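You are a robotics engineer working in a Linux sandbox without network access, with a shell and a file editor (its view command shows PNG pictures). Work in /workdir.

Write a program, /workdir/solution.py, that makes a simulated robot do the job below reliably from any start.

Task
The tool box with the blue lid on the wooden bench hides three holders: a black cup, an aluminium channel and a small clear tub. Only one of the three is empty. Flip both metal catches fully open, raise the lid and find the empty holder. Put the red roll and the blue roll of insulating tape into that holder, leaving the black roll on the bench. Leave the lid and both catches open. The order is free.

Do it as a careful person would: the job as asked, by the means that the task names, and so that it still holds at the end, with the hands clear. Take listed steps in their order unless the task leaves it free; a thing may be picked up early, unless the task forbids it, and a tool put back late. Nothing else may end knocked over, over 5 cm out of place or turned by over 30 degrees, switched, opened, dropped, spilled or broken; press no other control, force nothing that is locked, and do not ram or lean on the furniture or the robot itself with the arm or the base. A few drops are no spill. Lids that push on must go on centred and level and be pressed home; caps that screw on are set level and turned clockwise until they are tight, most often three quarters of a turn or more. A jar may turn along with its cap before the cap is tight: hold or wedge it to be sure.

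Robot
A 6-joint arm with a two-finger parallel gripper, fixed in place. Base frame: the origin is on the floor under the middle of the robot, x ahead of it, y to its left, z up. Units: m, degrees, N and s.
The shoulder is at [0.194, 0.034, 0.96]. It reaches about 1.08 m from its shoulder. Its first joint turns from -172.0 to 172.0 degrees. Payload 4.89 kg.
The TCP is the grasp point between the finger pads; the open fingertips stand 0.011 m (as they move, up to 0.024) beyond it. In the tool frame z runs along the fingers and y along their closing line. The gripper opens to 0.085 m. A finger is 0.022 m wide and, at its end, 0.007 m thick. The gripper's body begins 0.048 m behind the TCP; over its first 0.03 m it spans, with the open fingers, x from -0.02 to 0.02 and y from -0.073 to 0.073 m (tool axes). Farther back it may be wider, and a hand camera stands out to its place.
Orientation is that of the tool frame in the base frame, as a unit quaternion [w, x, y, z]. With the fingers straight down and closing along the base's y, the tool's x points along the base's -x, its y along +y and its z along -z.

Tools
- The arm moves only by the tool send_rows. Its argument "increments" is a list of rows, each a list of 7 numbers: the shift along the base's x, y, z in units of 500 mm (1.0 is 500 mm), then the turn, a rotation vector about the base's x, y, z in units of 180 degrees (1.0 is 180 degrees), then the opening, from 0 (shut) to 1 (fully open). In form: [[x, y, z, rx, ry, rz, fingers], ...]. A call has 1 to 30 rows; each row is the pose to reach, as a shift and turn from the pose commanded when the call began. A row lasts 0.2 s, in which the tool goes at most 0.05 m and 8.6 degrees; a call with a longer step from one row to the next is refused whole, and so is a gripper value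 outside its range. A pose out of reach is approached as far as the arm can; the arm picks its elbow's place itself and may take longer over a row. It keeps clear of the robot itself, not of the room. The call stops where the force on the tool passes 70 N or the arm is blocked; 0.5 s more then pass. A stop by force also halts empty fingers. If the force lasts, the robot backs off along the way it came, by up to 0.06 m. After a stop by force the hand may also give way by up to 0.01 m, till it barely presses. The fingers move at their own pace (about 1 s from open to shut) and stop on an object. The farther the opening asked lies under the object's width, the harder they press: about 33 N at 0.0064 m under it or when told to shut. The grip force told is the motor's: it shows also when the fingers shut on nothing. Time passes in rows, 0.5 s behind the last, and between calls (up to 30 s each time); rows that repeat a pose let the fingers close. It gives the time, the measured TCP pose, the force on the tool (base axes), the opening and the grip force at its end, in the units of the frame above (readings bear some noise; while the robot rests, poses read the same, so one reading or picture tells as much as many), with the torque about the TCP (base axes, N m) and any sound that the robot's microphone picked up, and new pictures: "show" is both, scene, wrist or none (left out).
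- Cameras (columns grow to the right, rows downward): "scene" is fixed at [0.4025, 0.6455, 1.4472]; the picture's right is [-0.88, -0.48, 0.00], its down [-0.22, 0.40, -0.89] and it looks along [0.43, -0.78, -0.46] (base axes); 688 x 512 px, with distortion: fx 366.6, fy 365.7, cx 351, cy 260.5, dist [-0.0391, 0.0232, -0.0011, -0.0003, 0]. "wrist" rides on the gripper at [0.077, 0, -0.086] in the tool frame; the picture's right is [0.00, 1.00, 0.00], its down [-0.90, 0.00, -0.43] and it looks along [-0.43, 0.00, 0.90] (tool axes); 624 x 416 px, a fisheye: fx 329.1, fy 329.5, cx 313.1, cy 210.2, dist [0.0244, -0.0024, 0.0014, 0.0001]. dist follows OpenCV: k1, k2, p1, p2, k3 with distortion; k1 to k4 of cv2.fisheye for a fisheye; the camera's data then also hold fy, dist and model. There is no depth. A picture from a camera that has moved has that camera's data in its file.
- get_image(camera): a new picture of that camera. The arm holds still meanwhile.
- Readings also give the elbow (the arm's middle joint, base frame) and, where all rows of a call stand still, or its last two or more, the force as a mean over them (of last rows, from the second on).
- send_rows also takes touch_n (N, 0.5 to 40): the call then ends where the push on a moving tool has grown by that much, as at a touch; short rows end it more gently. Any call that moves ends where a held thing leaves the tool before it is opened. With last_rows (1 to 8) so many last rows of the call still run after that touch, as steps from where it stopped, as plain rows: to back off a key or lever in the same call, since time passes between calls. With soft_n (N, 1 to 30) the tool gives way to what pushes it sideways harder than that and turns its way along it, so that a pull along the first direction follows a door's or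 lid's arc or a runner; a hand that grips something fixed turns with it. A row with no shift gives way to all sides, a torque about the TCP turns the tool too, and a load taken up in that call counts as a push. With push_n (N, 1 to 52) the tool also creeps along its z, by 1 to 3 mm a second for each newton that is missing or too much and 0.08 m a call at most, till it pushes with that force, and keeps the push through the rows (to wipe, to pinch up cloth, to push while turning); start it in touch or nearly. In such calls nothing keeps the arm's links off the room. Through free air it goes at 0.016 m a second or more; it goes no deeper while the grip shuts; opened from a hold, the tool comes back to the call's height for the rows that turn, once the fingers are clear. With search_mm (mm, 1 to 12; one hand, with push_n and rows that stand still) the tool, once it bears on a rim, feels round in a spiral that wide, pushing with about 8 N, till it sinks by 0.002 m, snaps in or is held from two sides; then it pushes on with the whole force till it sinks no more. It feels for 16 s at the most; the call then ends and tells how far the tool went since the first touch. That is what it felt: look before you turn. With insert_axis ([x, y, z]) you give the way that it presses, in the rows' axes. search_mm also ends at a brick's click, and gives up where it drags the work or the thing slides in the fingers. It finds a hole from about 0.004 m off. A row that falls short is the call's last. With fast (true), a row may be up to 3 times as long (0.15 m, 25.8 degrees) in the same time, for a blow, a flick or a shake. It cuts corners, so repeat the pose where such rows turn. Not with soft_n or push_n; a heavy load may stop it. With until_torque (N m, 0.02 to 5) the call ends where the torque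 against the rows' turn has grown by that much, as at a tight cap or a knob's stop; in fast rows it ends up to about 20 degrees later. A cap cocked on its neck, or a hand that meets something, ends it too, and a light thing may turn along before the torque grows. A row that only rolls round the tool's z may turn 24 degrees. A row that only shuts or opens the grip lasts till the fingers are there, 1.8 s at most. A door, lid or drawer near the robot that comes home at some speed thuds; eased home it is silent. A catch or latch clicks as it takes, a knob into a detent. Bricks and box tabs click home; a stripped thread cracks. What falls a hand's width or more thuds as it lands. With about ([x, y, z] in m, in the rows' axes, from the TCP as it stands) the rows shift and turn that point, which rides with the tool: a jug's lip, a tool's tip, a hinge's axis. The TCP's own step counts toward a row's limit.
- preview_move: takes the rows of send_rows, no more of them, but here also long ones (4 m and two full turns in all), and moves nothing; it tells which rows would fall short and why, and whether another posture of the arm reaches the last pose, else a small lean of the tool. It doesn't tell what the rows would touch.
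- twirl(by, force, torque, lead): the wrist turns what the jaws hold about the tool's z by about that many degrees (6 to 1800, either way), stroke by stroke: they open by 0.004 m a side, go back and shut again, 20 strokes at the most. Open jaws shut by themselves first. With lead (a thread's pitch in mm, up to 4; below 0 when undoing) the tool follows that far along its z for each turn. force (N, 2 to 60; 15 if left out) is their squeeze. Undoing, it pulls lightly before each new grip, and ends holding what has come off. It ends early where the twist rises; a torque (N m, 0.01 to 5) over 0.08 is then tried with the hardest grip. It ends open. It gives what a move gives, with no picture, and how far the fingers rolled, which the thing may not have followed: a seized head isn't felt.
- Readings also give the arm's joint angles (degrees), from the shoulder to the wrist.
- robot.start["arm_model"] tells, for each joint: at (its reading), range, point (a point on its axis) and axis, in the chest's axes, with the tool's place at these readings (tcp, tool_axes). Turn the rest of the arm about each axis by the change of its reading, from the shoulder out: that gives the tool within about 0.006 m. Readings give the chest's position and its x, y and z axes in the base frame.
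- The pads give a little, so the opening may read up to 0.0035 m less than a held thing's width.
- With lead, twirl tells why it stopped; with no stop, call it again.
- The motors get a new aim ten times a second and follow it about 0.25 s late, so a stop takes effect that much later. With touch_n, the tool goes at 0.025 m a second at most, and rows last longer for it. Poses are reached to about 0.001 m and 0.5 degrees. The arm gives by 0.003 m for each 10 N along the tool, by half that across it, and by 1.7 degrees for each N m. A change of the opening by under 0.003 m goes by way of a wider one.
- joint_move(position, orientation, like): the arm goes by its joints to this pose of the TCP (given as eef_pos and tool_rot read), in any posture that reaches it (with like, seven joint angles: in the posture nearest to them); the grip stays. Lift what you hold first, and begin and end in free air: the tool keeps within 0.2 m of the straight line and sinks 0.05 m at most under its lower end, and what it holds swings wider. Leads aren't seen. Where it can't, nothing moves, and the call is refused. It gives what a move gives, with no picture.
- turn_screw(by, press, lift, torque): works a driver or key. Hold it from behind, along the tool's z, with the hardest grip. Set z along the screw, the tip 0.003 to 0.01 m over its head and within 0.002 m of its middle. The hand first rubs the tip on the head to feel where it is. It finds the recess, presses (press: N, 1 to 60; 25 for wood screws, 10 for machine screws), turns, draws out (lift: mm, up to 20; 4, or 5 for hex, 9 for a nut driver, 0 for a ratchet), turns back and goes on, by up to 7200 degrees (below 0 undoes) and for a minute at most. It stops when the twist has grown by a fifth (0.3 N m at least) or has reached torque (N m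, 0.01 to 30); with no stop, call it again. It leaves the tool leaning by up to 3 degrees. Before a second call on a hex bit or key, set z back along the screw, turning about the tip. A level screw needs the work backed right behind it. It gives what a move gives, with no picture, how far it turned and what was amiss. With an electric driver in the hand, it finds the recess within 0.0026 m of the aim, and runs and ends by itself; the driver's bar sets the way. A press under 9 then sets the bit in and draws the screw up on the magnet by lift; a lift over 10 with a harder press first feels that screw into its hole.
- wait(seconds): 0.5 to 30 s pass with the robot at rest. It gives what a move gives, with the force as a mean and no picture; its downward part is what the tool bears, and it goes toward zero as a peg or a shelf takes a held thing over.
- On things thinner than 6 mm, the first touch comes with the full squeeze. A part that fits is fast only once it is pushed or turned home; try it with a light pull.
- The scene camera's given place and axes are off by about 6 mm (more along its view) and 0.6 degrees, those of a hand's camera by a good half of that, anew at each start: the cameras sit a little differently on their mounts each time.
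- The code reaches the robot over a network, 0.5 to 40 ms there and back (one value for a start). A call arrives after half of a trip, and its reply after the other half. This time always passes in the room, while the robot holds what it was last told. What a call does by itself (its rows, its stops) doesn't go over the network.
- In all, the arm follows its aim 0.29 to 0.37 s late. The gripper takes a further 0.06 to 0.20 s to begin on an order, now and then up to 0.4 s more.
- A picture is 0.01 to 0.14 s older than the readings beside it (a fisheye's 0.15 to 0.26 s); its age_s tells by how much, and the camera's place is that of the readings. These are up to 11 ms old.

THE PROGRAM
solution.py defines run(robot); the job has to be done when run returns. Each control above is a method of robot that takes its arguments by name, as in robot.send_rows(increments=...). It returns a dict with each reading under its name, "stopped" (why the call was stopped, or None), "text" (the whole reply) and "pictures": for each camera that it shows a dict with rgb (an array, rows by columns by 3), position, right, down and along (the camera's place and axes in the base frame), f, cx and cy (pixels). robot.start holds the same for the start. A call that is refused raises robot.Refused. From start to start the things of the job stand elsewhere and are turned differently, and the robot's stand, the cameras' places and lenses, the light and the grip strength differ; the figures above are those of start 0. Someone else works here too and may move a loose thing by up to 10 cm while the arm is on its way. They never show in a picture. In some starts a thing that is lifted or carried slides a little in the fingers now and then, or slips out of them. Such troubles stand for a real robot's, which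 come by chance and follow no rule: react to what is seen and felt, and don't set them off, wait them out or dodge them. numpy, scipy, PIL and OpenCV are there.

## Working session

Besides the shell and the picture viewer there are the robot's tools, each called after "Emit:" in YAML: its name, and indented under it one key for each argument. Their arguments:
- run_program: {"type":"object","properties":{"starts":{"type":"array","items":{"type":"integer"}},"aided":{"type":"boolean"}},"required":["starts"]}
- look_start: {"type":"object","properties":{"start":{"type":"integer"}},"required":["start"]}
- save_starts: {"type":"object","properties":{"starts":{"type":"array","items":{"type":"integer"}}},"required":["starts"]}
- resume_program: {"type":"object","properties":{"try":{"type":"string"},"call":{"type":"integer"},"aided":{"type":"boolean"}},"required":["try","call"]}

Start 0 reads:
clock: 0.0
eef_pos: [0.2983, -0.3897, 1.2724]
tool_rot: [0.0, 0.0, 1.0, 0.0]
contact_force: [-0.1, 0.6, -0.4]
torque: [0.0, -0.02, -0.03]
finger_gap: 0.0851
finger_force: 0.1
joint angles: [-75.6, -4.5, 0.0, 75.0, 70.5, 90.0, -75.6]
elbow: [0.0574, 0.033, 1.3838]
chest position: [0.0001, -0.0, 0.96]
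chest axes: [[1.0, -0.0002, 0.0], [0.0002, 1.0, 0.0], [0.0, 0.0, 1.0]]
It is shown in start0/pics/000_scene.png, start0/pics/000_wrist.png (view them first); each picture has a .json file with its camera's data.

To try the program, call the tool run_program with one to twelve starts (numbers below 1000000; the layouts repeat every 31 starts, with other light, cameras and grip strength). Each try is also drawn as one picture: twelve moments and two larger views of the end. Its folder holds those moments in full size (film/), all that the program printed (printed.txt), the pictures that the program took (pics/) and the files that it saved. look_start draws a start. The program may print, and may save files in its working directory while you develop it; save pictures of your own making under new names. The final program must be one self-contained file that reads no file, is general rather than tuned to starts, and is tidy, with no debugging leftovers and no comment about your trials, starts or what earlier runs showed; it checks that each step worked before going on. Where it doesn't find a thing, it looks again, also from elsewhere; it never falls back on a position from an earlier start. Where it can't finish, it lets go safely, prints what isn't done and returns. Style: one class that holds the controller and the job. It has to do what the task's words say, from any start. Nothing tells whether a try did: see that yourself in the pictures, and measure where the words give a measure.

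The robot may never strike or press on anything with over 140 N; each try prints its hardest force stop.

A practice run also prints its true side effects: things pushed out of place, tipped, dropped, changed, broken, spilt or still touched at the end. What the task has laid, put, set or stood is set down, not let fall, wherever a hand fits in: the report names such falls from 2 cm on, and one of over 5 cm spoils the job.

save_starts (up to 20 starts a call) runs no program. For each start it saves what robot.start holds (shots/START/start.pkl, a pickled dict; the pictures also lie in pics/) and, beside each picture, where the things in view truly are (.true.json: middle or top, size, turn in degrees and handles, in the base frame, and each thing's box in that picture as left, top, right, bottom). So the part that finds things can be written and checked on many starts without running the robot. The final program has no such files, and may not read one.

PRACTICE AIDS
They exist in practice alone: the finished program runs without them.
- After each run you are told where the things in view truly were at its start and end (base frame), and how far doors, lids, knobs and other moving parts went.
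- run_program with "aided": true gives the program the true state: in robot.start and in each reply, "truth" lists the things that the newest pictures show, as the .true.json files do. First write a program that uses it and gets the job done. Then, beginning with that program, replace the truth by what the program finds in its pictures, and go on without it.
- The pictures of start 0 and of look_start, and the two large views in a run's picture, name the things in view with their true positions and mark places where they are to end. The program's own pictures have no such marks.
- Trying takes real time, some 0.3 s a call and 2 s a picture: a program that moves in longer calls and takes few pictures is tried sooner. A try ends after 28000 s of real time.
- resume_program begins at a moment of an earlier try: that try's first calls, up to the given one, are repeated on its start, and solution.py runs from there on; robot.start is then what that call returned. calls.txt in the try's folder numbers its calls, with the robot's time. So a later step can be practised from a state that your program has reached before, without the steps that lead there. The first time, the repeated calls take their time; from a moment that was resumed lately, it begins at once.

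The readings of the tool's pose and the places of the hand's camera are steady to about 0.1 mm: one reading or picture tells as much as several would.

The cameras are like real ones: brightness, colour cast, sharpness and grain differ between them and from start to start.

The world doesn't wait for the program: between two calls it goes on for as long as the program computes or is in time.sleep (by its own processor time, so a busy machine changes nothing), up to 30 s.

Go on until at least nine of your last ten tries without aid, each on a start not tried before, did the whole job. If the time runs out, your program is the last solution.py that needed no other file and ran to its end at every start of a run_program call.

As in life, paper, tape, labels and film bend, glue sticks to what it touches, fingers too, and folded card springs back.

```bash
cd /workdir; ls -laR . | head -50; cat start0/pics/*.json; nproc; python3 -V; pip list 2>/dev/null
```

```text
.:
total 16
drwxr-xr-x  4 agent agent 4096 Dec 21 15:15 .
drwxr-xr-x 22 root  root  4096 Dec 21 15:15 ..
drwxr-xr-x  2 agent agent 4096 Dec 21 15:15 pics
drwxr-xr-x  3 agent agent 4096 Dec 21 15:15 start0

./pics:
total 8
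drwxr-xr-x 2 agent agent 4096 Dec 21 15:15 .
drwxr-xr-x 4 agent agent 4096 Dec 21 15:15 ..

./start0:
total 12
drwxr-xr-x 3 agent agent 4096 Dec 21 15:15 .
drwxr-xr-x 4 agent agent 4096 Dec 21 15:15 ..
drwxr-xr-x 2 agent agent 4096 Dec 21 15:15 pics

./start0/pics:
total 804
drwxr-xr-x 2 agent agent   4096 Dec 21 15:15 .
drwxr-xr-x 3 agent agent   4096 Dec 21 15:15 ..
-rw-r--r-- 1 agent agent    279 Jan  1  1970 000_scene.json
-rw-r--r-- 1 agent agent 481944 Jan  1  1970 000_scene.png
-rw-r--r-- 1 agent agent    268 Jan  1  1970 000_wrist.json
-rw-r--r-- 1 agent agent 321126 Jan  1  1970 000_wrist.png
{"position": [0.4025, 0.6455, 1.4472], "right": [-0.8768, -0.4809, 0.0], "down": [-0.2206, 0.4021, -0.8886], "along": [0.4273, -0.7791, -0.4586], "f": 366.6, "cx": 351.0, "cy": 260.5, "fy": 365.7, "dist": [-0.0391, 0.0232, -0.0011, -0.0003, 0], "model": "radial", "age_s": 0.108}{"position": [0.2222, -0.3902, 1.3591], "right": [-0.0, 1.0, -0.0001], "down": [0.9024, 0.0, 0.4309], "along": [0.4309, -0.0001, -0.9024], "f": 329.1, "cx": 313.1, "cy": 210.2, "fy": 329.5, "dist": [0.0244, -0.0024, 0.0014, 0.0001], "model": "fisheye", "age_s": 0.185}2
Python 3.13.15
```

View /workdir/start0/pics/000_scene.png

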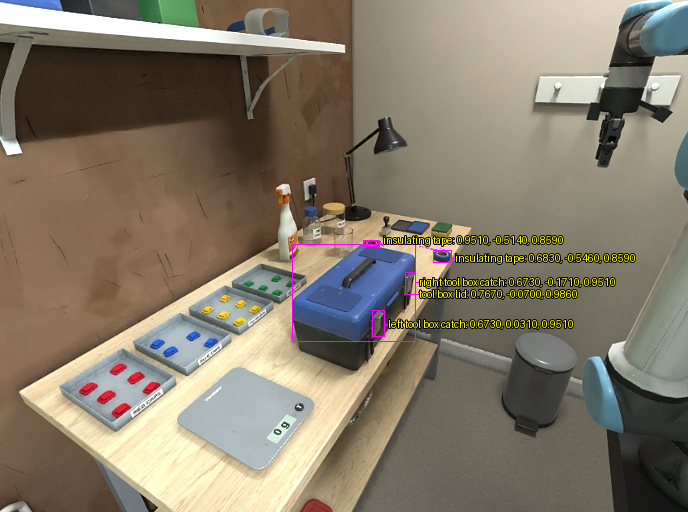

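View /workdir/start0/pics/000_wrist.png

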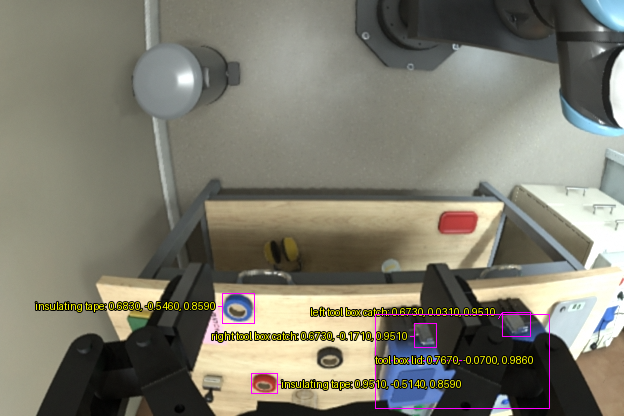

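Emit:
save_starts:
  starts: [0,1,2,3,4,5,6,7,8,9,10,11,12,13,14,15,16,17,18,19]

```text
shots/0: start.pkl, pics/000_scene.true.json, pics/000_wrist.true.json
shots/1: start.pkl, pics/000_scene.true.json, pics/000_wrist.true.json
shots/2: start.pkl, pics/000_scene.true.json, pics/000_wrist.true.json
shots/3: start.pkl, pics/000_scene.true.json, pics/000_wrist.true.json
shots/4: start.pkl, pics/000_scene.true.json, pics/000_wrist.true.json
shots/5: start.pkl, pics/000_scene.true.json, pics/000_wrist.true.json
shots/6: start.pkl, pics/000_scene.true.json, pics/000_wrist.true.json
shots/7: start.pkl, pics/000_scene.true.json, pics/000_wrist.true.json
shots/8: start.pkl, pics/000_scene.true.json, pics/000_wrist.true.json
shots/9: start.pkl, pics/000_scene.true.json, pics/000_wrist.true.json
shots/10: start.pkl, pics/000_scene.true.json, pics/000_wrist.true.json
shots/11: start.pkl, pics/000_scene.true.json, pics/000_wrist.true.json
shots/12: start.pkl, pics/000_scene.true.json, pics/000_wrist.true.json
shots/13: start.pkl, pics/000_scene.true.json, pics/000_wrist.true.json
shots/14: start.pkl, pics/000_scene.true.json, pics/000_wrist.true.json
shots/15: start.pkl, pics/000_scene.true.json, pics/000_wrist.true.json
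shots/16: start.pkl, pics/000_scene.true.json, pics/000_wrist.true.json
shots/17: start.pkl, pics/000_scene.true.json, pics/000_wrist.true.json
shots/18: start.pkl, pics/000_scene.true.json, pics/000_wrist.true.json
shots/19: start.pkl, pics/000_scene.true.json, pics/000_wrist.true.json
```

```bash
cd /workdir; ls -R shots | head -40; python3 -c "
import numpy, scipy, cv2, PIL; print(numpy.__version__, scipy.__version__, cv2.__version__, PIL.__version__)
import importlib
for m in ['matplotlib','sklearn','torch','skimage','numba']:
    try: importlib.import_module(m); print(m,'ok')
    except Exception as e: print(m,'no')
"; free -g
```

```text
shots:
0
1
10
11
12
13
14
15
16
17
18
19
2
3
4
5
6
7
8
9

shots/0:
pics
start.pkl

shots/0/pics:
000_scene.json
000_scene.png
000_scene.true.json
000_wrist.json
000_wrist.png
000_wrist.true.json

shots/1:
pics
start.pkl

shots/1/pics:
000_scene.json
2.3.5 1.16.1 4.12.0 12.3.0
matplotlib no
sklearn no
torch no
skimage no
numba no
               total        used        free      shared  buff/cache   available
Mem:               3           0           3           0           0           3
Swap:              0           0           0
```

Emit:
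save_starts:
  starts: [20,21,22,23,24,25,26,27,28,29,30,31,32,33,34,35,36,37,38,39]

```text
shots/20: start.pkl, pics/000_scene.true.json, pics/000_wrist.true.json
shots/21: start.pkl, pics/000_scene.true.json, pics/000_wrist.true.json
shots/22: start.pkl, pics/000_scene.true.json, pics/000_wrist.true.json
shots/23: start.pkl, pics/000_scene.true.json, pics/000_wrist.true.json
shots/24: start.pkl, pics/000_scene.true.json, pics/000_wrist.true.json
shots/25: start.pkl, pics/000_scene.true.json, pics/000_wrist.true.json
shots/26: start.pkl, pics/000_scene.true.json, pics/000_wrist.true.json
shots/27: start.pkl, pics/000_scene.true.json, pics/000_wrist.true.json
shots/28: start.pkl, pics/000_scene.true.json, pics/000_wrist.true.json
shots/29: start.pkl, pics/000_scene.true.json, pics/000_wrist.true.json
shots/30: start.pkl, pics/000_scene.true.json, pics/000_wrist.true.json
shots/31: start.pkl, pics/000_scene.true.json, pics/000_wrist.true.json
shots/32: start.pkl, pics/000_scene.true.json, pics/000_wrist.true.json
shots/33: start.pkl, pics/000_scene.true.json, pics/000_wrist.true.json
shots/34: start.pkl, pics/000_scene.true.json, pics/000_wrist.true.json
shots/35: start.pkl, pics/000_scene.true.json, pics/000_wrist.true.json
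shots/36: start.pkl, pics/000_scene.true.json, pics/000_wrist.true.json
shots/37: start.pkl, pics/000_scene.true.json, pics/000_wrist.true.json
shots/38: start.pkl, pics/000_scene.true.json, pics/000_wrist.true.json
shots/39: start.pkl, pics/000_scene.true.json, pics/000_wrist.true.json
```

```bash
cd /workdir; cat shots/0/pics/000_scene.true.json; echo; cat shots/0/pics/000_wrist.true.json; echo; python3 -c "
import pickle,numpy as np
d=pickle.load(open('shots/0/start.pkl','rb'))
def show(d,ind=0):
    for k,v in d.items():
        if isinstance(v,dict): print(' '*ind+k); show(v,ind+2)
        elif isinstance(v,np.ndarray) and v.size>30: print(' '*ind+k,v.shape,v.dtype)
        else: print(' '*ind+k,repr(v))
show(d)
"
```

```text
{"time_s": 0.0, "things": [{"name": "left tool box catch", "centre": [0.673, 0.031, 0.951], "handles": [[0.667, 0.031, 0.969]], "moves": "turns", "axis": [0.0, -1.0, 0.0], "pivot": [0.679, 0.031, 0.923], "now": 0.0, "shut_open": [0.0, 100.0], "box": [372, 310, 384, 336]}, {"name": "right tool box catch", "centre": [0.673, -0.171, 0.951], "handles": [[0.666, -0.171, 0.969]], "moves": "turns", "axis": [0.0, -1.0, 0.0], "pivot": [0.678, -0.171, 0.923], "now": 0.0, "shut_open": [0.0, 100.0], "box": [405, 272, 415, 294]}, {"name": "tool box lid", "centre": [0.767, -0.07, 0.986], "handles": [[0.678, -0.07, 0.95]], "moves": "turns", "axis": [0.0, 1.0, 0.0], "pivot": [0.861, -0.07, 0.944], "now": -0.0, "shut_open": [0.0, 105.0], "box": [292, 244, 415, 341]}, {"name": "insulating tape", "centre": [0.683, -0.546, 0.859], "size": [0.062, 0.062, 0.019], "yaw": 174.0, "tilt": 0, "foot_top_z": [0.85, 0.869], "box": [433, 250, 451, 262]}, {"name": "insulating tape", "centre": [0.951, -0.514, 0.859], "size": [0.062, 0.062, 0.019], "yaw": -129.0, "tilt": 0, "foot_top_z":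 [0.85, 0.869], "box": [363, 240, 379, 246]}]}
{"time_s": 0.0, "things": [{"name": "left tool box catch", "centre": [0.673, 0.031, 0.951], "handles": [[0.667, 0.031, 0.969]], "moves": "turns", "axis": [0.0, -1.0, 0.0], "pivot": [0.679, 0.031, 0.923], "now": 0.0, "shut_open": [0.0, 100.0], "box": [502, 312, 530, 336]}, {"name": "right tool box catch", "centre": [0.673, -0.171, 0.951], "handles": [[0.666, -0.171, 0.969]], "moves": "turns", "axis": [0.0, -1.0, 0.0], "pivot": [0.678, -0.171, 0.923], "now": 0.0, "shut_open": [0.0, 100.0], "box": [414, 323, 436, 347]}, {"name": "tool box lid", "centre": [0.767, -0.07, 0.986], "handles": [[0.678, -0.07, 0.95]], "moves": "turns", "axis": [0.0, 1.0, 0.0], "pivot": [0.861, -0.07, 0.944], "now": -0.0, "shut_open": [0.0, 105.0], "box": [375, 314, 549, 408]}, {"name": "insulating tape", "centre": [0.683, -0.546, 0.859], "size": [0.062, 0.062, 0.019], "yaw": 174.0, "tilt": 0, "foot_top_z": [0.85, 0.869], "box": [222, 293, 254, 323]}, {"name": "insulating tape", "centre": [0.951, -0.514, 0.859], "size": [0.062, 0.062, 0.019], "yaw": -129.0, "tilt": 0, "foot_top_z": [0.85, 0.869], "box": [251, 373, 277, 393]}]}
stopped None
text 'clock: 0.0\neef_pos: [0.2983, -0.3897, 1.2724]\ntool_rot: [0.0, 0.0, 1.0, 0.0]\ncontact_force: [-0.1, 0.6, -0.4]\ntorque: [0.0, -0.02, -0.03]\nfinger_gap: 0.0851\nfinger_force: 0.1\njoint angles: [-75.6, -4.5, 0.0, 75.0, 70.5, 90.0, -75.6]\nelbow: [0.0574, 0.033, 1.3838]\nchest position: [0.0001, -0.0, 0.96]\nchest axes: [[1.0, -0.0002, 0.0], [0.0002, 1.0, 0.0], [0.0, 0.0, 1.0]]'
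clock 0.0
eef_pos [0.2983, -0.3897, 1.2724]
tool_rot [0.0, 0.0, 1.0, 0.0]
contact_force [-0.1, 0.6, -0.4]
torque [0.0, -0.02, -0.03]
finger_gap 0.0851
finger_force 0.1
joint angles [-75.6, -4.5, 0.0, 75.0, 70.5, 90.0, -75.6]
elbow [0.0574, 0.033, 1.3838]
chest position [0.0001, -0.0, 0.96]
chest axes [[1.0, -0.0002, 0.0], [0.0002, 1.0, 0.0], [0.0, 0.0, 1.0]]
pictures
  scene
    position array([0.4025, 0.6455, 1.4472])
    right array([-0.8768, -0.4809,  0.    ])
    down array([-0.2206,  0.4021, -0.8886])
    along array([ 0.4273, -0.7791, -0.4586])
    f 366.6
    cx 351.0
    cy 260.5
    fy 365.7
    dist array([-0.0391,  0.0232, -0.0011, -0.0003,  0.    ])
    model 'radial'
    age_s 0.108
    rgb (512, 688, 3) uint8
  wrist
    position array([ 0.2222, -0.3902,  1.3591])
    right array([-0.e+00,  1.e+00, -1.e-04])
    down array([0.9024, 0.    , 0.4309])
    along array([ 4.309e-01, -1.000e-04, -9.024e-01])
    f 329.1
    cx 313.1
    cy 210.2
    fy 329.5
    dist array([ 0.0244, -0.0024,  0.0014,  0.0001])
    model 'fisheye'
    age_s 0.185
    rgb (416, 624, 3) uint8
arm_model
  at [-75.6, -4.45, 0.0, 75.0, 70.55, 90.0, -75.58]
  range [[-170.0, 170.0], [-95.0, 112.0], [0.0, 0.0], [2.0, 164.0], [-66.0, 273.0], [-170.0, 170.0], [-175.0, 175.0]]
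  point [[0.06, 0.0, 0.0], [0.1937, 0.0343, 0.0], [0.1937, 0.0343, 0.0], [0.0586, 0.0337, 0.4237], [0.1505, -0.3243, 0.5543], [0.2735, -0.2927, 0.5543], [0.2984, -0.3896, 0.4543]]
  axis [[0.0, 0.0, 1.0], [0.9686, 0.2488, 0.0], [0.0, 0.0, 0.0], [0.9686, 0.2488, 0.0], [-0.9686, -0.2488, 0.0], [-0.2488, 0.9686, 0.0], [0.0, 0.0, -1.0]]
  slides [False, False, False, False, False, False, False]
  tcp [0.2984, -0.3896, 0.3122]
  tool_axes [[-1.0, 0.0002, 0.0], [0.0002, 1.0, 0.0], [0.0, 0.0, -1.0]]
```

```bash
cd /workdir; cat > tab.py <<'E'
import json,pickle,numpy as np
for s in range(40):
    d=pickle.load(open(f'shots/{s}/start.pkl','rb'))
    T={}
    tapes=[]
    for c in ['scene','wrist']:
        for t in json.load(open(f'shots/{s}/pics/000_{c}.true.json'))['things']:
            if 'tape' in t['name']:
                if (t['centre'],t['size']) not in tapes: tapes.append((t['centre'],t['size']))
            else: T[t['name']]=t
    l=T.get('tool box lid')
    ax=l['axis']
    print(s,'eef',d['eef_pos'],d['tool_rot'],'lid',l['centre'],'piv',l['pivot'],'yaw %.1f'%np.degrees(np.arctan2(-ax[0],ax[1])),l['shut_open'],'h',l['handles'])
    print('    ',[(k[:5],v['pivot'],v['handles'],v['now']) for k,v in T.items() if 'catch' in k],[k for k in T if 'catch' not in k and 'lid' not in k])
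    print('    ',tapes,'scenecam',d['pictures']['scene']['position'],d['pictures']['scene']['f'],d['pictures']['wrist']['f'],d['chest position'])
E
python3 tab.py
```

```text
0 eef [0.2983, -0.3897, 1.2724] [0.0, 0.0, 1.0, 0.0] lid [0.767, -0.07, 0.986] piv [0.861, -0.07, 0.944] yaw -0.0 [0.0, 105.0] h [[0.678, -0.07, 0.95]]
     [('left ', [0.679, 0.031, 0.923], [[0.667, 0.031, 0.969]], 0.0), ('right', [0.678, -0.171, 0.923], [[0.666, -0.171, 0.969]], 0.0)] []
     [([0.683, -0.546, 0.859], [0.062, 0.062, 0.019]), ([0.951, -0.514, 0.859], [0.062, 0.062, 0.019])] scenecam [0.4025 0.6455 1.4472] 366.6 329.1 [0.0001, -0.0, 0.96]
1 eef [0.0779, 0.3803, 1.3014] [0.0, 0.0, 1.0, 0.0] lid [0.627, 0.528, 0.986] piv [0.694, 0.595, 0.944] yaw 45.0 [0.0, 105.0] h [[0.564, 0.465, 0.95]]
     [('left ', [0.493, 0.537, 0.923], [[0.485, 0.528, 0.969]], 0.0), ('right', [0.636, 0.394, 0.923], [[0.627, 0.386, 0.969]], 0.0)] []
     [([0.797, 0.333, 0.859], [0.062, 0.062, 0.019]), ([0.866, 0.214, 0.859], [0.062, 0.062, 0.019])] scenecam [ 0.4004 -0.4952  1.4466] 292.4 329.1 [-0.0002, -0.0, 0.96]
2 eef [0.4483, 0.1552, 1.2683] [0.0, 0.0, 1.0, 0.0] lid [0.717, 0.28, 0.986] piv [0.811, 0.28, 0.944] yaw -0.0 [0.0, 105.0] h [[0.628, 0.28, 0.95]]
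     [('left ', [0.629, 0.381, 0.923], [[0.617, 0.381, 0.969]], 0.0), ('right', [0.629, 0.179, 0.923], [[0.617, 0.179, 0.969]], 0.0)] []
     [([0.88, -0.02, 0.859], [0.062, 0.062, 0.019]), ([0.864, -0.187, 0.859], [0.062, 0.062, 0.019])] scenecam [ 0.2228 -0.4961  1.4466] 310.6 329.1 [0.0, -0.0001, 0.9598]
3 eef [0.3866, 0.0291, 1.313] [0.0, 0.0, 1.0, 0.0] lid [0.592, 0.493, 0.986] piv [0.658, 0.56, 0.944] yaw 45.0 [0.0, 105.0] h [[0.529, 0.43, 0.95]]
     [('left ', [0.458, 0.502, 0.923], [[0.449, 0.493, 0.969]], 0.0), ('right', [0.6, 0.359, 0.923], [[0.592, 0.351, 0.969]], 0.0)] []
     [([0.954, 0.205, 0.859], [0.062, 0.062, 0.019]), ([0.925, 0.312, 0.859], [0.062, 0.062, 0.019])] scenecam [ 0.2239 -0.4956  1.4494] 355.4 329.1 [-0.0001, -0.0001, 0.9601]
4 eef [0.4694, 0.066, 1.2375] [0.001, -0.001, 1.0, -0.001] lid [0.592, 0.493, 0.986] piv [0.658, 0.56, 0.944] yaw 45.0 [0.0, 105.0] h [[0.529, 0.43, 0.95]]
     [('left ', [0.458, 0.502, 0.923], [[0.449, 0.493, 0.969]], 0.0), ('right', [0.6, 0.359, 0.923], [[0.592, 0.351, 0.969]], 0.0)] []
     [([0.755, 0.232, 0.859], [0.062, 0.062, 0.019]), ([0.821, 0.142, 0.859], [0.062, 0.062, 0.019])] scenecam [ 0.2214 -0.4956  1.4464] 312.0 329.1 [-0.0001, 0.0001, 0.9598]
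5 eef [0.1795, 0.3442, 1.3157] [0.0, 0.0, 1.0, 0.0] lid [0.592, 0.564, 0.986] piv [0.658, 0.63, 0.944] yaw 45.0 [0.0, 105.0] h [[0.529, 0.501, 0.95]]
     [('left ', [0.458, 0.572, 0.923], [[0.45, 0.564, 0.969]], 0.0), ('right', [0.601, 0.43, 0.923], [[0.592, 0.421, 0.969]], 0.0)] []
     [([0.802, 0.28, 0.859], [0.062, 0.062, 0.019]), ([0.95, 0.274, 0.859], [0.062, 0.062, 0.019])] scenecam [ 0.0539 -0.6456  1.4494] 359.3 329.1 [0.0001, -0.0002, 0.9599]
6 eef [0.3876, 0.0215, 1.3375] [0.0, 0.0, 1.0, 0.0] lid [0.592, 0.493, 0.986] piv [0.658, 0.56, 0.944] yaw 45.0 [0.0, 105.0] h [[0.529, 0.43, 0.95]]
     [('left ', [0.458, 0.502, 0.923], [[0.449, 0.493, 0.969]], 0.0), ('right', [0.6, 0.359, 0.923], [[0.592, 0.351, 0.969]], 0.0)] []
     [([0.812, 0.166, 0.859], [0.062, 0.062, 0.019]), ([0.912, 0.296, 0.859], [0.062, 0.062, 0.019])] scenecam [ 0.0518 -0.4955  1.6066] 337.6 329.1 [-0.0001, -0.0, 0.9599]
7 eef [0.2119, 0.3252, 1.2916] [0.001, -0.001, 1.0, 0.0] lid [0.627, 0.529, 0.986] piv [0.693, 0.595, 0.944] yaw 45.0 [0.0, 105.0] h [[0.564, 0.466, 0.95]]
     [('left ', [0.493, 0.537, 0.923], [[0.485, 0.529, 0.969]], 0.0), ('right', [0.636, 0.395, 0.923], [[0.627, 0.386, 0.969]], 0.0)] []
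     [([0.783, 0.333, 0.859], [0.062, 0.062, 0.019]), ([0.83, 0.218, 0.859], [0.062, 0.062, 0.019])] scenecam [ 0.0513 -0.6443  1.4495] 370.5 329.1 [-0.0001, -0.0, 0.96]
8 eef [0.3121, 0.309, 1.2373] [0.0, 0.0, 1.0, 0.0] lid [0.627, 0.528, 0.986] piv [0.694, 0.595, 0.944] yaw 45.0 [0.0, 105.0] h [[0.564, 0.465, 0.95]]
     [('left ', [0.493, 0.537, 0.923], [[0.485, 0.528, 0.969]], 0.0), ('right', [0.636, 0.394, 0.923], [[0.627, 0.386, 0.969]], 0.0)] []
     [([0.8, 0.313, 0.859], [0.062, 0.062, 0.019]), ([0.856, 0.223, 0.859], [0.062, 0.062, 0.019])] scenecam [ 0.2236 -0.4968  1.4465] 275.9 329.1 [0.0001, -0.0001, 0.96]
9 eef [0.4688, 0.0723, 1.2379] [0.001, 0.0, 1.0, -0.001] lid [0.667, 0.33, 0.986] piv [0.761, 0.33, 0.944] yaw -0.0 [0.0, 105.0] h [[0.578, 0.33, 0.95]]
     [('left ', [0.579, 0.431, 0.923], [[0.567, 0.431, 0.969]], 0.0), ('right', [0.579, 0.229, 0.923], [[0.567, 0.229, 0.969]], 0.0)] []
     [([0.602, 0.063, 0.859], [0.062, 0.062, 0.019]), ([0.881, -0.106, 0.859], [0.062, 0.062, 0.019])] scenecam [0.0528 0.6458 1.447 ] 326.9 329.1 [-0.0, 0.0, 0.9599]
10 eef [0.4545, 0.1925, 1.2725] [0.0, 0.0, 1.0, 0.0] lid [0.592, 0.564, 0.986] piv [0.658, 0.63, 0.944] yaw 45.0 [0.0, 105.0] h [[0.529, 0.501, 0.95]]
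     [('left ', [0.458, 0.572, 0.923], [[0.449, 0.564, 0.969]], 0.0), ('right', [0.6, 0.43, 0.923], [[0.592, 0.421, 0.969]], 0.0)] []
     [([0.83, 0.528, 0.859], [0.062, 0.062, 0.019]), ([0.926, 0.289, 0.859], [0.062, 0.062, 0.019])] scenecam [ 0.0543 -0.646   1.4499] 322.0 329.1 [0.0, -0.0001, 0.96]
11 eef [0.1856, 0.4366, 1.2375] [0.0, 0.0, 1.0, 0.0] lid [0.592, 0.564, 0.986] piv [0.658, 0.63, 0.944] yaw 45.0 [0.0, 105.0] h [[0.529, 0.501, 0.95]]
     [('left ', [0.458, 0.572, 0.923], [[0.45, 0.564, 0.969]], 0.0), ('right', [0.601, 0.43, 0.923], [[0.592, 0.421, 0.969]], 0.0)] []
     [([0.841, 0.23, 0.859], [0.062, 0.062, 0.019]), ([1.027, 0.341, 0.859], [0.062, 0.062, 0.019])] scenecam [ 0.2205 -0.4948  1.4472] 372.6 329.1 [-0.0001, 0.0001, 0.96]
12 eef [0.2047, 0.3296, 1.3267] [0.0, 0.0, 1.0, 0.0] lid [0.557, 0.528, 0.986] piv [0.623, 0.595, 0.944] yaw 45.0 [0.0, 105.0] h [[0.494, 0.465, 0.95]]
     [('left ', [0.423, 0.537, 0.923], [[0.414, 0.528, 0.969]], 0.0), ('right', [0.565, 0.394, 0.923], [[0.557, 0.386, 0.969]], 0.0)] []
     [([0.916, 0.216, 0.859], [0.062, 0.062, 0.019]), ([0.827, 0.169, 0.859], [0.062, 0.062, 0.019])] scenecam [ 0.0529 -0.4954  1.4476] 322.4 329.1 [0.0002, 0.0001, 0.9601]
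13 eef [0.4804, -0.0408, 1.2788] [0.0, 0.0, 1.0, 0.0] lid [0.627, 0.529, 0.986] piv [0.693, 0.595, 0.944] yaw 45.0 [0.0, 105.0] h [[0.564, 0.466, 0.95]]
     [('left ', [0.493, 0.537, 0.923], [[0.485, 0.529, 0.969]], 0.0), ('right', [0.636, 0.395, 0.923], [[0.627, 0.386, 0.969]], 0.0)] []
     [([0.825, 0.217, 0.859], [0.062, 0.062, 0.019]), ([0.998, 0.372, 0.859], [0.062, 0.062, 0.019])] scenecam [0.0542 0.6471 1.447 ] 356.3 329.1 [-0.0001, 0.0, 0.96]
14 eef [0.3284, 0.2069, 1.2616] [0.0, 0.0, 1.0, 0.0] lid [0.557, 0.528, 0.986] piv [0.623, 0.595, 0.944] yaw 45.0 [0.0, 105.0] h [[0.494, 0.465, 0.95]]
     [('left ', [0.423, 0.537, 0.923], [[0.414, 0.528, 0.969]], 0.0), ('right', [0.565, 0.394, 0.923], [[0.557, 0.386, 0.969]], 0.0)] []
     [([0.797, 0.166, 0.859], [0.062, 0.062, 0.019]), ([0.902, 0.26, 0.859], [0.062, 0.062, 0.019])] scenecam [ 0.0507 -0.6453  1.4465] 281.2 329.1 [-0.0001, 0.0001, 0.96]
15 eef [0.3846, 0.0521, 1.3243] [0.0, 0.0, 1.0, 0.0] lid [0.557, 0.529, 0.986] piv [0.623, 0.595, 0.944] yaw 45.0 [0.0, 105.0] h [[0.493, 0.465, 0.95]]
     [('left ', [0.422, 0.537, 0.923], [[0.414, 0.529, 0.969]], 0.0), ('right', [0.565, 0.395, 0.923], [[0.557, 0.386, 0.969]], 0.0)] []
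     [([0.737, 0.24, 0.859], [0.062, 0.062, 0.019]), ([0.911, 0.27, 0.859], [0.062, 0.062, 0.019])] scenecam [ 0.2225 -0.4957  1.4469] 303.6 329.1 [-0.0001, 0.0, 0.96]
16 eef [0.3685, 0.1221, 1.325] [0.0, 0.0, 1.0, 0.0] lid [0.592, 0.564, 0.986] piv [0.658, 0.63, 0.944] yaw 45.0 [0.0, 105.0] h [[0.529, 0.501, 0.95]]
     [('left ', [0.458, 0.572, 0.923], [[0.449, 0.564, 0.969]], 0.0), ('right', [0.6, 0.43, 0.923], [[0.592, 0.421, 0.969]], 0.0)] []
     [([0.735, 0.299, 0.859], [0.062, 0.062, 0.019]), ([0.863, 0.279, 0.859], [0.062, 0.062, 0.019])] scenecam [ 0.0542 -0.4969  1.4472] 325.9 329.1 [-0.0, -0.0, 0.96]
17 eef [0.3868, 0.0312, 1.2974] [0.0, 0.0, 1.0, 0.0] lid [0.557, 0.528, 0.986] piv [0.623, 0.595, 0.944] yaw 45.0 [0.0, 105.0] h [[0.494, 0.465, 0.95]]
     [('left ', [0.423, 0.537, 0.923], [[0.414, 0.528, 0.969]], 0.0), ('right', [0.565, 0.394, 0.923], [[0.557, 0.386, 0.969]], 0.0)] []
     [([0.938, 0.274, 0.859], [0.062, 0.062, 0.019]), ([0.876, 0.2, 0.859], [0.062, 0.062, 0.019])] scenecam [ 0.0513 -0.6443  1.4495] 343.3 329.1 [0.0001, 0.0, 0.9601]
18 eef [0.257, 0.3985, 1.2373] [0.0, 0.0, 1.0, 0.0] lid [0.592, 0.564, 0.986] piv [0.658, 0.63, 0.944] yaw 45.0 [0.0, 105.0] h [[0.529, 0.501, 0.95]]
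     [('left ', [0.458, 0.572, 0.923], [[0.449, 0.564, 0.969]], 0.0), ('right', [0.6, 0.43, 0.923], [[0.592, 0.421, 0.969]], 0.0)] []
     [([0.807, 0.241, 0.859], [0.062, 0.062, 0.019]), ([0.93, 0.294, 0.859], [0.062, 0.062, 0.019])] scenecam [ 0.0511 -0.6442  1.4494] 327.0 329.1 [-0.0, 0.0001, 0.96]
19 eef [0.1807, 0.3434, 1.2929] [0.0, 0.0, 1.0, 0.0] lid [0.592, 0.564, 0.986] piv [0.658, 0.63, 0.944] yaw 45.0 [0.0, 105.0] h [[0.529, 0.501, 0.95]]
     [('left ', [0.458, 0.572, 0.923], [[0.45, 0.564, 0.969]], 0.0), ('right', [0.601, 0.43, 0.923], [[0.592, 0.421, 0.969]], 0.0)] []
     [([0.885, 0.212, 0.859], [0.062, 0.062, 0.019]), ([0.779, 0.263, 0.859], [0.062, 0.062, 0.019])] scenecam [ 0.4002 -0.6447  1.4474] 354.6 329.1 [-0.0, 0.0002, 0.9601]
20 eef [0.2198, 0.3198, 1.2764] [0.0, 0.0, 1.0, 0.0] lid [0.557, 0.528, 0.986] piv [0.623, 0.595, 0.944] yaw 45.0 [0.0, 105.0] h [[0.494, 0.465, 0.95]]
     [('left ', [0.423, 0.537, 0.923], [[0.414, 0.528, 0.969]], 0.0), ('right', [0.565, 0.394, 0.923], [[0.557, 0.386, 0.969]], 0.0)] []
     [([0.701, 0.287, 0.859], [0.062, 0.062, 0.019]), ([1.008, 0.346, 0.859], [0.062, 0.062, 0.019])] scenecam [ 0.0521 -0.6455  1.6068] 338.2 329.1 [-0.0, -0.0, 0.96]
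21 eef [0.065, 0.3826, 1.2845] [0.0, 0.0, 1.0, 0.0] lid [0.592, 0.564, 0.986] piv [0.658, 0.63, 0.944] yaw 45.0 [0.0, 105.0] h [[0.529, 0.501, 0.95]]
     [('left ', [0.458, 0.572, 0.923], [[0.45, 0.564, 0.969]], 0.0), ('right', [0.601, 0.43, 0.923], [[0.592, 0.421, 0.969]], 0.0)] []
     [([0.808, 0.334, 0.859], [0.062, 0.062, 0.019]), ([0.929, 0.387, 0.859], [0.062, 0.062, 0.019])] scenecam [ 0.2225 -0.4948  1.449 ] 320.8 329.1 [0.0001, 0.0001, 0.96]
22 eef [0.141, 0.3616, 1.3301] [0.0, 0.0, 1.0, 0.0] lid [0.667, 0.33, 0.986] piv [0.761, 0.33, 0.944] yaw -0.0 [0.0, 105.0] h [[0.578, 0.33, 0.95]]
     [('left ', [0.579, 0.431, 0.923], [[0.566, 0.431, 0.969]], 0.0), ('right', [0.579, 0.229, 0.923], [[0.566, 0.229, 0.969]], 0.0)] []
     [([0.826, 0.083, 0.859], [0.062, 0.062, 0.019]), ([0.893, -0.123, 0.859], [0.062, 0.062, 0.019])] scenecam [ 0.2219 -0.4953  1.447 ] 316.4 329.1 [0.0, 0.0, 0.9601]
23 eef [0.386, -0.0384, 1.3337] [0.0, 0.0, 1.0, 0.0] lid [0.592, 0.493, 0.986] piv [0.658, 0.559, 0.944] yaw 45.0 [0.0, 105.0] h [[0.529, 0.43, 0.95]]
     [('left ', [0.458, 0.502, 0.923], [[0.45, 0.493, 0.969]], 0.0), ('right', [0.601, 0.359, 0.923], [[0.592, 0.351, 0.969]], 0.0)] []
     [([0.975, 0.306, 0.859], [0.062, 0.062, 0.019]), ([0.89, 0.139, 0.859], [0.062, 0.062, 0.019])] scenecam [ 0.0535 -0.6461  1.4473] 337.3 329.1 [0.0, 0.0001, 0.96]
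24 eef [0.3375, 0.2713, 1.345] [0.0, 0.0, 1.0, 0.0] lid [0.592, 0.493, 0.986] piv [0.658, 0.56, 0.944] yaw 45.0 [0.0, 105.0] h [[0.529, 0.43, 0.95]]
     [('left ', [0.458, 0.502, 0.923], [[0.449, 0.493, 0.969]], 0.0), ('right', [0.6, 0.359, 0.923], [[0.592, 0.351, 0.969]], 0.0)] []
     [([0.88, 0.441, 0.859], [0.062, 0.062, 0.019]), ([0.772, 0.207, 0.859], [0.062, 0.062, 0.019])] scenecam [ 0.2208 -0.6447  1.4475] 352.5 329.1 [0.0001, -0.0, 0.96]
25 eef [0.3843, -0.0551, 1.342] [0.001, 0.0, 1.0, 0.0] lid [0.592, 0.493, 0.986] piv [0.658, 0.559, 0.944] yaw 45.0 [0.0, 105.0] h [[0.529, 0.43, 0.95]]
     [('left ', [0.458, 0.502, 0.923], [[0.45, 0.493, 0.969]], 0.0), ('right', [0.601, 0.359, 0.923], [[0.592, 0.351, 0.969]], 0.0)] []
     [([0.8, 0.177, 0.859], [0.062, 0.062, 0.019]), ([0.966, 0.204, 0.859], [0.062, 0.062, 0.019])] scenecam [ 0.2199 -0.4945  1.4478] 274.0 329.1 [-0.0002, -0.0002, 0.9599]
26 eef [0.3849, 0.0495, 1.337] [0.0, 0.0, 1.0, 0.0] lid [0.667, 0.33, 0.986] piv [0.761, 0.33, 0.944] yaw -0.0 [0.0, 105.0] h [[0.578, 0.33, 0.95]]
     [('left ', [0.579, 0.431, 0.923], [[0.567, 0.431, 0.969]], 0.0), ('right', [0.579, 0.229, 0.923], [[0.567, 0.229, 0.969]], 0.0)] []
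     [([0.643, -0.038, 0.859], [0.062, 0.062, 0.019]), ([0.867, -0.144, 0.859], [0.062, 0.062, 0.019])] scenecam [0.0539 0.646  1.6065] 361.1 329.1 [-0.0001, -0.0, 0.96]
27 eef [0.0899, 0.3775, 1.3313] [0.0, 0.0, 1.0, 0.0] lid [0.627, 0.528, 0.986] piv [0.694, 0.595, 0.944] yaw 45.0 [0.0, 105.0] h [[0.564, 0.465, 0.95]]
     [('left ', [0.493, 0.537, 0.923], [[0.485, 0.528, 0.969]], 0.0), ('right', [0.636, 0.394, 0.923], [[0.627, 0.386, 0.969]], 0.0)] []
     [([0.802, 0.337, 0.859], [0.062, 0.062, 0.019]), ([0.871, 0.181, 0.859], [0.062, 0.062, 0.019])] scenecam [ 0.2195 -0.495   1.447 ] 285.8 329.1 [-0.0001, 0.0002, 0.9599]
28 eef [0.2021, 0.4287, 1.2375] [0.0, 0.0, 1.0, 0.0] lid [0.627, 0.529, 0.986] piv [0.693, 0.595, 0.944] yaw 45.0 [0.0, 105.0] h [[0.564, 0.466, 0.95]]
     [('left ', [0.493, 0.537, 0.923], [[0.485, 0.529, 0.969]], 0.0), ('right', [0.636, 0.395, 0.923], [[0.627, 0.386, 0.969]], 0.0)] []
     [([0.798, 0.316, 0.859], [0.062, 0.062, 0.019]), ([0.915, 0.237, 0.859], [0.062, 0.062, 0.019])] scenecam [ 0.0518 -0.4954  1.4468] 365.3 329.1 [0.0001, 0.0001, 0.96]
29 eef [0.3517, 0.2846, 1.2669] [0.0, 0.0, 1.0, 0.0] lid [0.557, 0.528, 0.986] piv [0.623, 0.595, 0.944] yaw 45.0 [0.0, 105.0] h [[0.494, 0.465, 0.95]]
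     [('left ', [0.423, 0.537, 0.923], [[0.414, 0.528, 0.969]], 0.0), ('right', [0.565, 0.394, 0.923], [[0.557, 0.386, 0.969]], 0.0)] []
     [([0.677, 0.305, 0.859], [0.062, 0.062, 0.019]), ([0.856, 0.247, 0.859], [0.062, 0.062, 0.019])] scenecam [ 0.2237 -0.496   1.4478] 289.0 329.1 [-0.0, -0.0001, 0.96]
30 eef [0.4707, -0.0596, 1.2643] [0.0, 0.0, 1.0, 0.0] lid [0.592, 0.493, 0.986] piv [0.658, 0.559, 0.944] yaw 45.0 [0.0, 105.0] h [[0.529, 0.43, 0.95]]
     [('left ', [0.458, 0.502, 0.923], [[0.45, 0.493, 0.969]], 0.0), ('right', [0.601, 0.359, 0.923], [[0.592, 0.351, 0.969]], 0.0)] []
     [([0.91, 0.151, 0.859], [0.062, 0.062, 0.019]), ([0.96, 0.342, 0.859], [0.062, 0.062, 0.019])] scenecam [ 0.2232 -0.4958  1.4474] 295.5 329.1 [-0.0001, -0.0, 0.96]
31 eef [0.4403, 0.202, 1.2375] [0.0, 0.0, 1.0, 0.0] lid [0.767, -0.07, 0.986] piv [0.861, -0.07, 0.944] yaw -0.0 [0.0, 105.0] h [[0.678, -0.07, 0.95]]
     [('left ', [0.679, 0.031, 0.923], [[0.667, 0.031, 0.969]], 0.0), ('right', [0.678, -0.171, 0.923], [[0.666, -0.171, 0.969]], 0.0)] []
     [([0.683, -0.546, 0.859], [0.062, 0.062, 0.019]), ([0.951, -0.514, 0.859], [0.062, 0.062, 0.019])] scenecam [0.4032 0.4954 1.4479] 300.0 329.1 [-0.0002, 0.0, 0.9599]
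32 eef [0.4742, 0.0005, 1.2599] [0.001, 0.0, 1.0, 0.0] lid [0.627, 0.529, 0.986] piv [0.693, 0.595, 0.944] yaw 45.0 [0.0, 105.0] h [[0.564, 0.466, 0.95]]
     [('left ', [0.493, 0.537, 0.923], [[0.485, 0.529, 0.969]], 0.0), ('right', [0.636, 0.395, 0.923], [[0.627, 0.386, 0.969]], 0.0)] []
     [([0.797, 0.333, 0.859], [0.062, 0.062, 0.019]), ([0.866, 0.215, 0.859], [0.062, 0.062, 0.019])] scenecam [ 0.2193 -0.6453  1.4465] 267.1 329.1 [-0.0002, -0.0, 0.96]
33 eef [0.3872, 0.0232, 1.3037] [0.0, 0.0, 1.0, 0.0] lid [0.717, 0.28, 0.986] piv [0.811, 0.28, 0.944] yaw -0.0 [0.0, 105.0] h [[0.628, 0.28, 0.95]]
     [('left ', [0.629, 0.381, 0.923], [[0.617, 0.381, 0.969]], 0.0), ('right', [0.629, 0.179, 0.923], [[0.617, 0.179, 0.969]], 0.0)] []
     [([0.88, -0.02, 0.859], [0.062, 0.062, 0.019]), ([0.864, -0.187, 0.859], [0.062, 0.062, 0.019])] scenecam [ 0.2226 -0.4955  1.4474] 367.1 329.1 [0.0, -0.0002, 0.96]
34 eef [0.3534, 0.1607, 1.2812] [0.001, -0.001, 1.0, 0.0] lid [0.592, 0.493, 0.986] piv [0.658, 0.56, 0.944] yaw 45.0 [0.0, 105.0] h [[0.529, 0.43, 0.95]]
     [('left ', [0.458, 0.502, 0.923], [[0.449, 0.493, 0.969]], 0.0), ('right', [0.6, 0.359, 0.923], [[0.592, 0.351, 0.969]], 0.0)] []
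     [([0.954, 0.205, 0.859], [0.062, 0.062, 0.019]), ([0.925, 0.312, 0.859], [0.062, 0.062, 0.019])] scenecam [ 0.2238 -0.4958  1.4483] 282.1 329.1 [0.0001, -0.0002, 0.96]
35 eef [0.3607, 0.1432, 1.297] [0.001, 0.0, 1.0, 0.0] lid [0.592, 0.493, 0.986] piv [0.658, 0.559, 0.944] yaw 45.0 [0.0, 105.0] h [[0.529, 0.43, 0.95]]
     [('left ', [0.458, 0.502, 0.923], [[0.45, 0.493, 0.969]], 0.0), ('right', [0.601, 0.359, 0.923], [[0.592, 0.351, 0.969]], 0.0)] []
     [([0.755, 0.232, 0.859], [0.062, 0.062, 0.019]), ([0.821, 0.142, 0.859], [0.062, 0.062, 0.019])] scenecam [ 0.2241 -0.6458  1.4493] 352.9 329.1 [-0.0001, 0.0001, 0.96]
36 eef [0.2135, 0.3994, 1.2378] [0.001, -0.001, 1.0, 0.0] lid [0.592, 0.564, 0.986] piv [0.658, 0.63, 0.944] yaw 45.0 [0.0, 105.0] h [[0.529, 0.501, 0.95]]
     [('left ', [0.458, 0.572, 0.923], [[0.449, 0.564, 0.969]], 0.0), ('right', [0.6, 0.43, 0.923], [[0.592, 0.421, 0.969]], 0.0)] []
     [([0.802, 0.28, 0.859], [0.062, 0.062, 0.019]), ([0.95, 0.275, 0.859], [0.062, 0.062, 0.019])] scenecam [ 0.0514 -0.6447  1.4478] 285.8 329.1 [0.0001, -0.0001, 0.9599]
37 eef [0.3597, 0.1455, 1.3097] [0.0, 0.0, 1.0, 0.0] lid [0.592, 0.493, 0.986] piv [0.658, 0.559, 0.944] yaw 45.0 [0.0, 105.0] h [[0.529, 0.43, 0.95]]
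     [('left ', [0.458, 0.502, 0.923], [[0.45, 0.493, 0.969]], 0.0), ('right', [0.601, 0.359, 0.923], [[0.592, 0.351, 0.969]], 0.0)] []
     [([0.812, 0.166, 0.859], [0.062, 0.062, 0.019]), ([0.912, 0.296, 0.859], [0.062, 0.062, 0.019])] scenecam [ 0.2222 -0.4945  1.4496] 285.7 329.1 [-0.0001, 0.0001, 0.9599]
38 eef [0.217, 0.3215, 1.3018] [0.001, -0.001, 1.0, 0.0] lid [0.627, 0.529, 0.986] piv [0.693, 0.595, 0.944] yaw 45.0 [0.0, 105.0] h [[0.564, 0.466, 0.95]]
     [('left ', [0.493, 0.537, 0.923], [[0.485, 0.529, 0.969]], 0.0), ('right', [0.636, 0.395, 0.923], [[0.627, 0.386, 0.969]], 0.0)] []
     [([0.783, 0.333, 0.859], [0.062, 0.062, 0.019]), ([0.83, 0.218, 0.859], [0.062, 0.062, 0.019])] scenecam [ 0.0536 -0.6458  1.6081] 309.7 329.1 [-0.0, 0.0001, 0.9599]
39 eef [0.0947, 0.3762, 1.2815] [0.0, 0.0, 1.0, 0.0] lid [0.627, 0.528, 0.986] piv [0.694, 0.595, 0.944] yaw 45.0 [0.0, 105.0] h [[0.564, 0.465, 0.95]]
     [('left ', [0.493, 0.537, 0.923], [[0.485, 0.528, 0.969]], 0.0), ('right', [0.636, 0.394, 0.923], [[0.627, 0.386, 0.969]], 0.0)] []
     [([0.8, 0.313, 0.859], [0.062, 0.062, 0.019]), ([0.856, 0.223, 0.859], [0.062, 0.062, 0.019])] scenecam [ 0.2214 -0.4949  1.4473] 337.9 329.1 [0.0, -0.0, 0.9599]
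```

```bash
cd /workdir; mkdir -p v; python3 -c "
from PIL import Image
for cam in ['scene','wrist']:
  for b in range(4):
    ims=[Image.open(f'shots/{s}/pics/000_{cam}.png') for s in range(b*9,b*9+9)]
    w,h=ims[0].size
    M=Image.new('RGB',(w*3,h*3))
    for i,im in enumerate(ims): M.paste(im,((i%3)*w,(i//3)*h))
    M.save(f'v/{cam}{b}.png')
"
```

```text
(no output)
```

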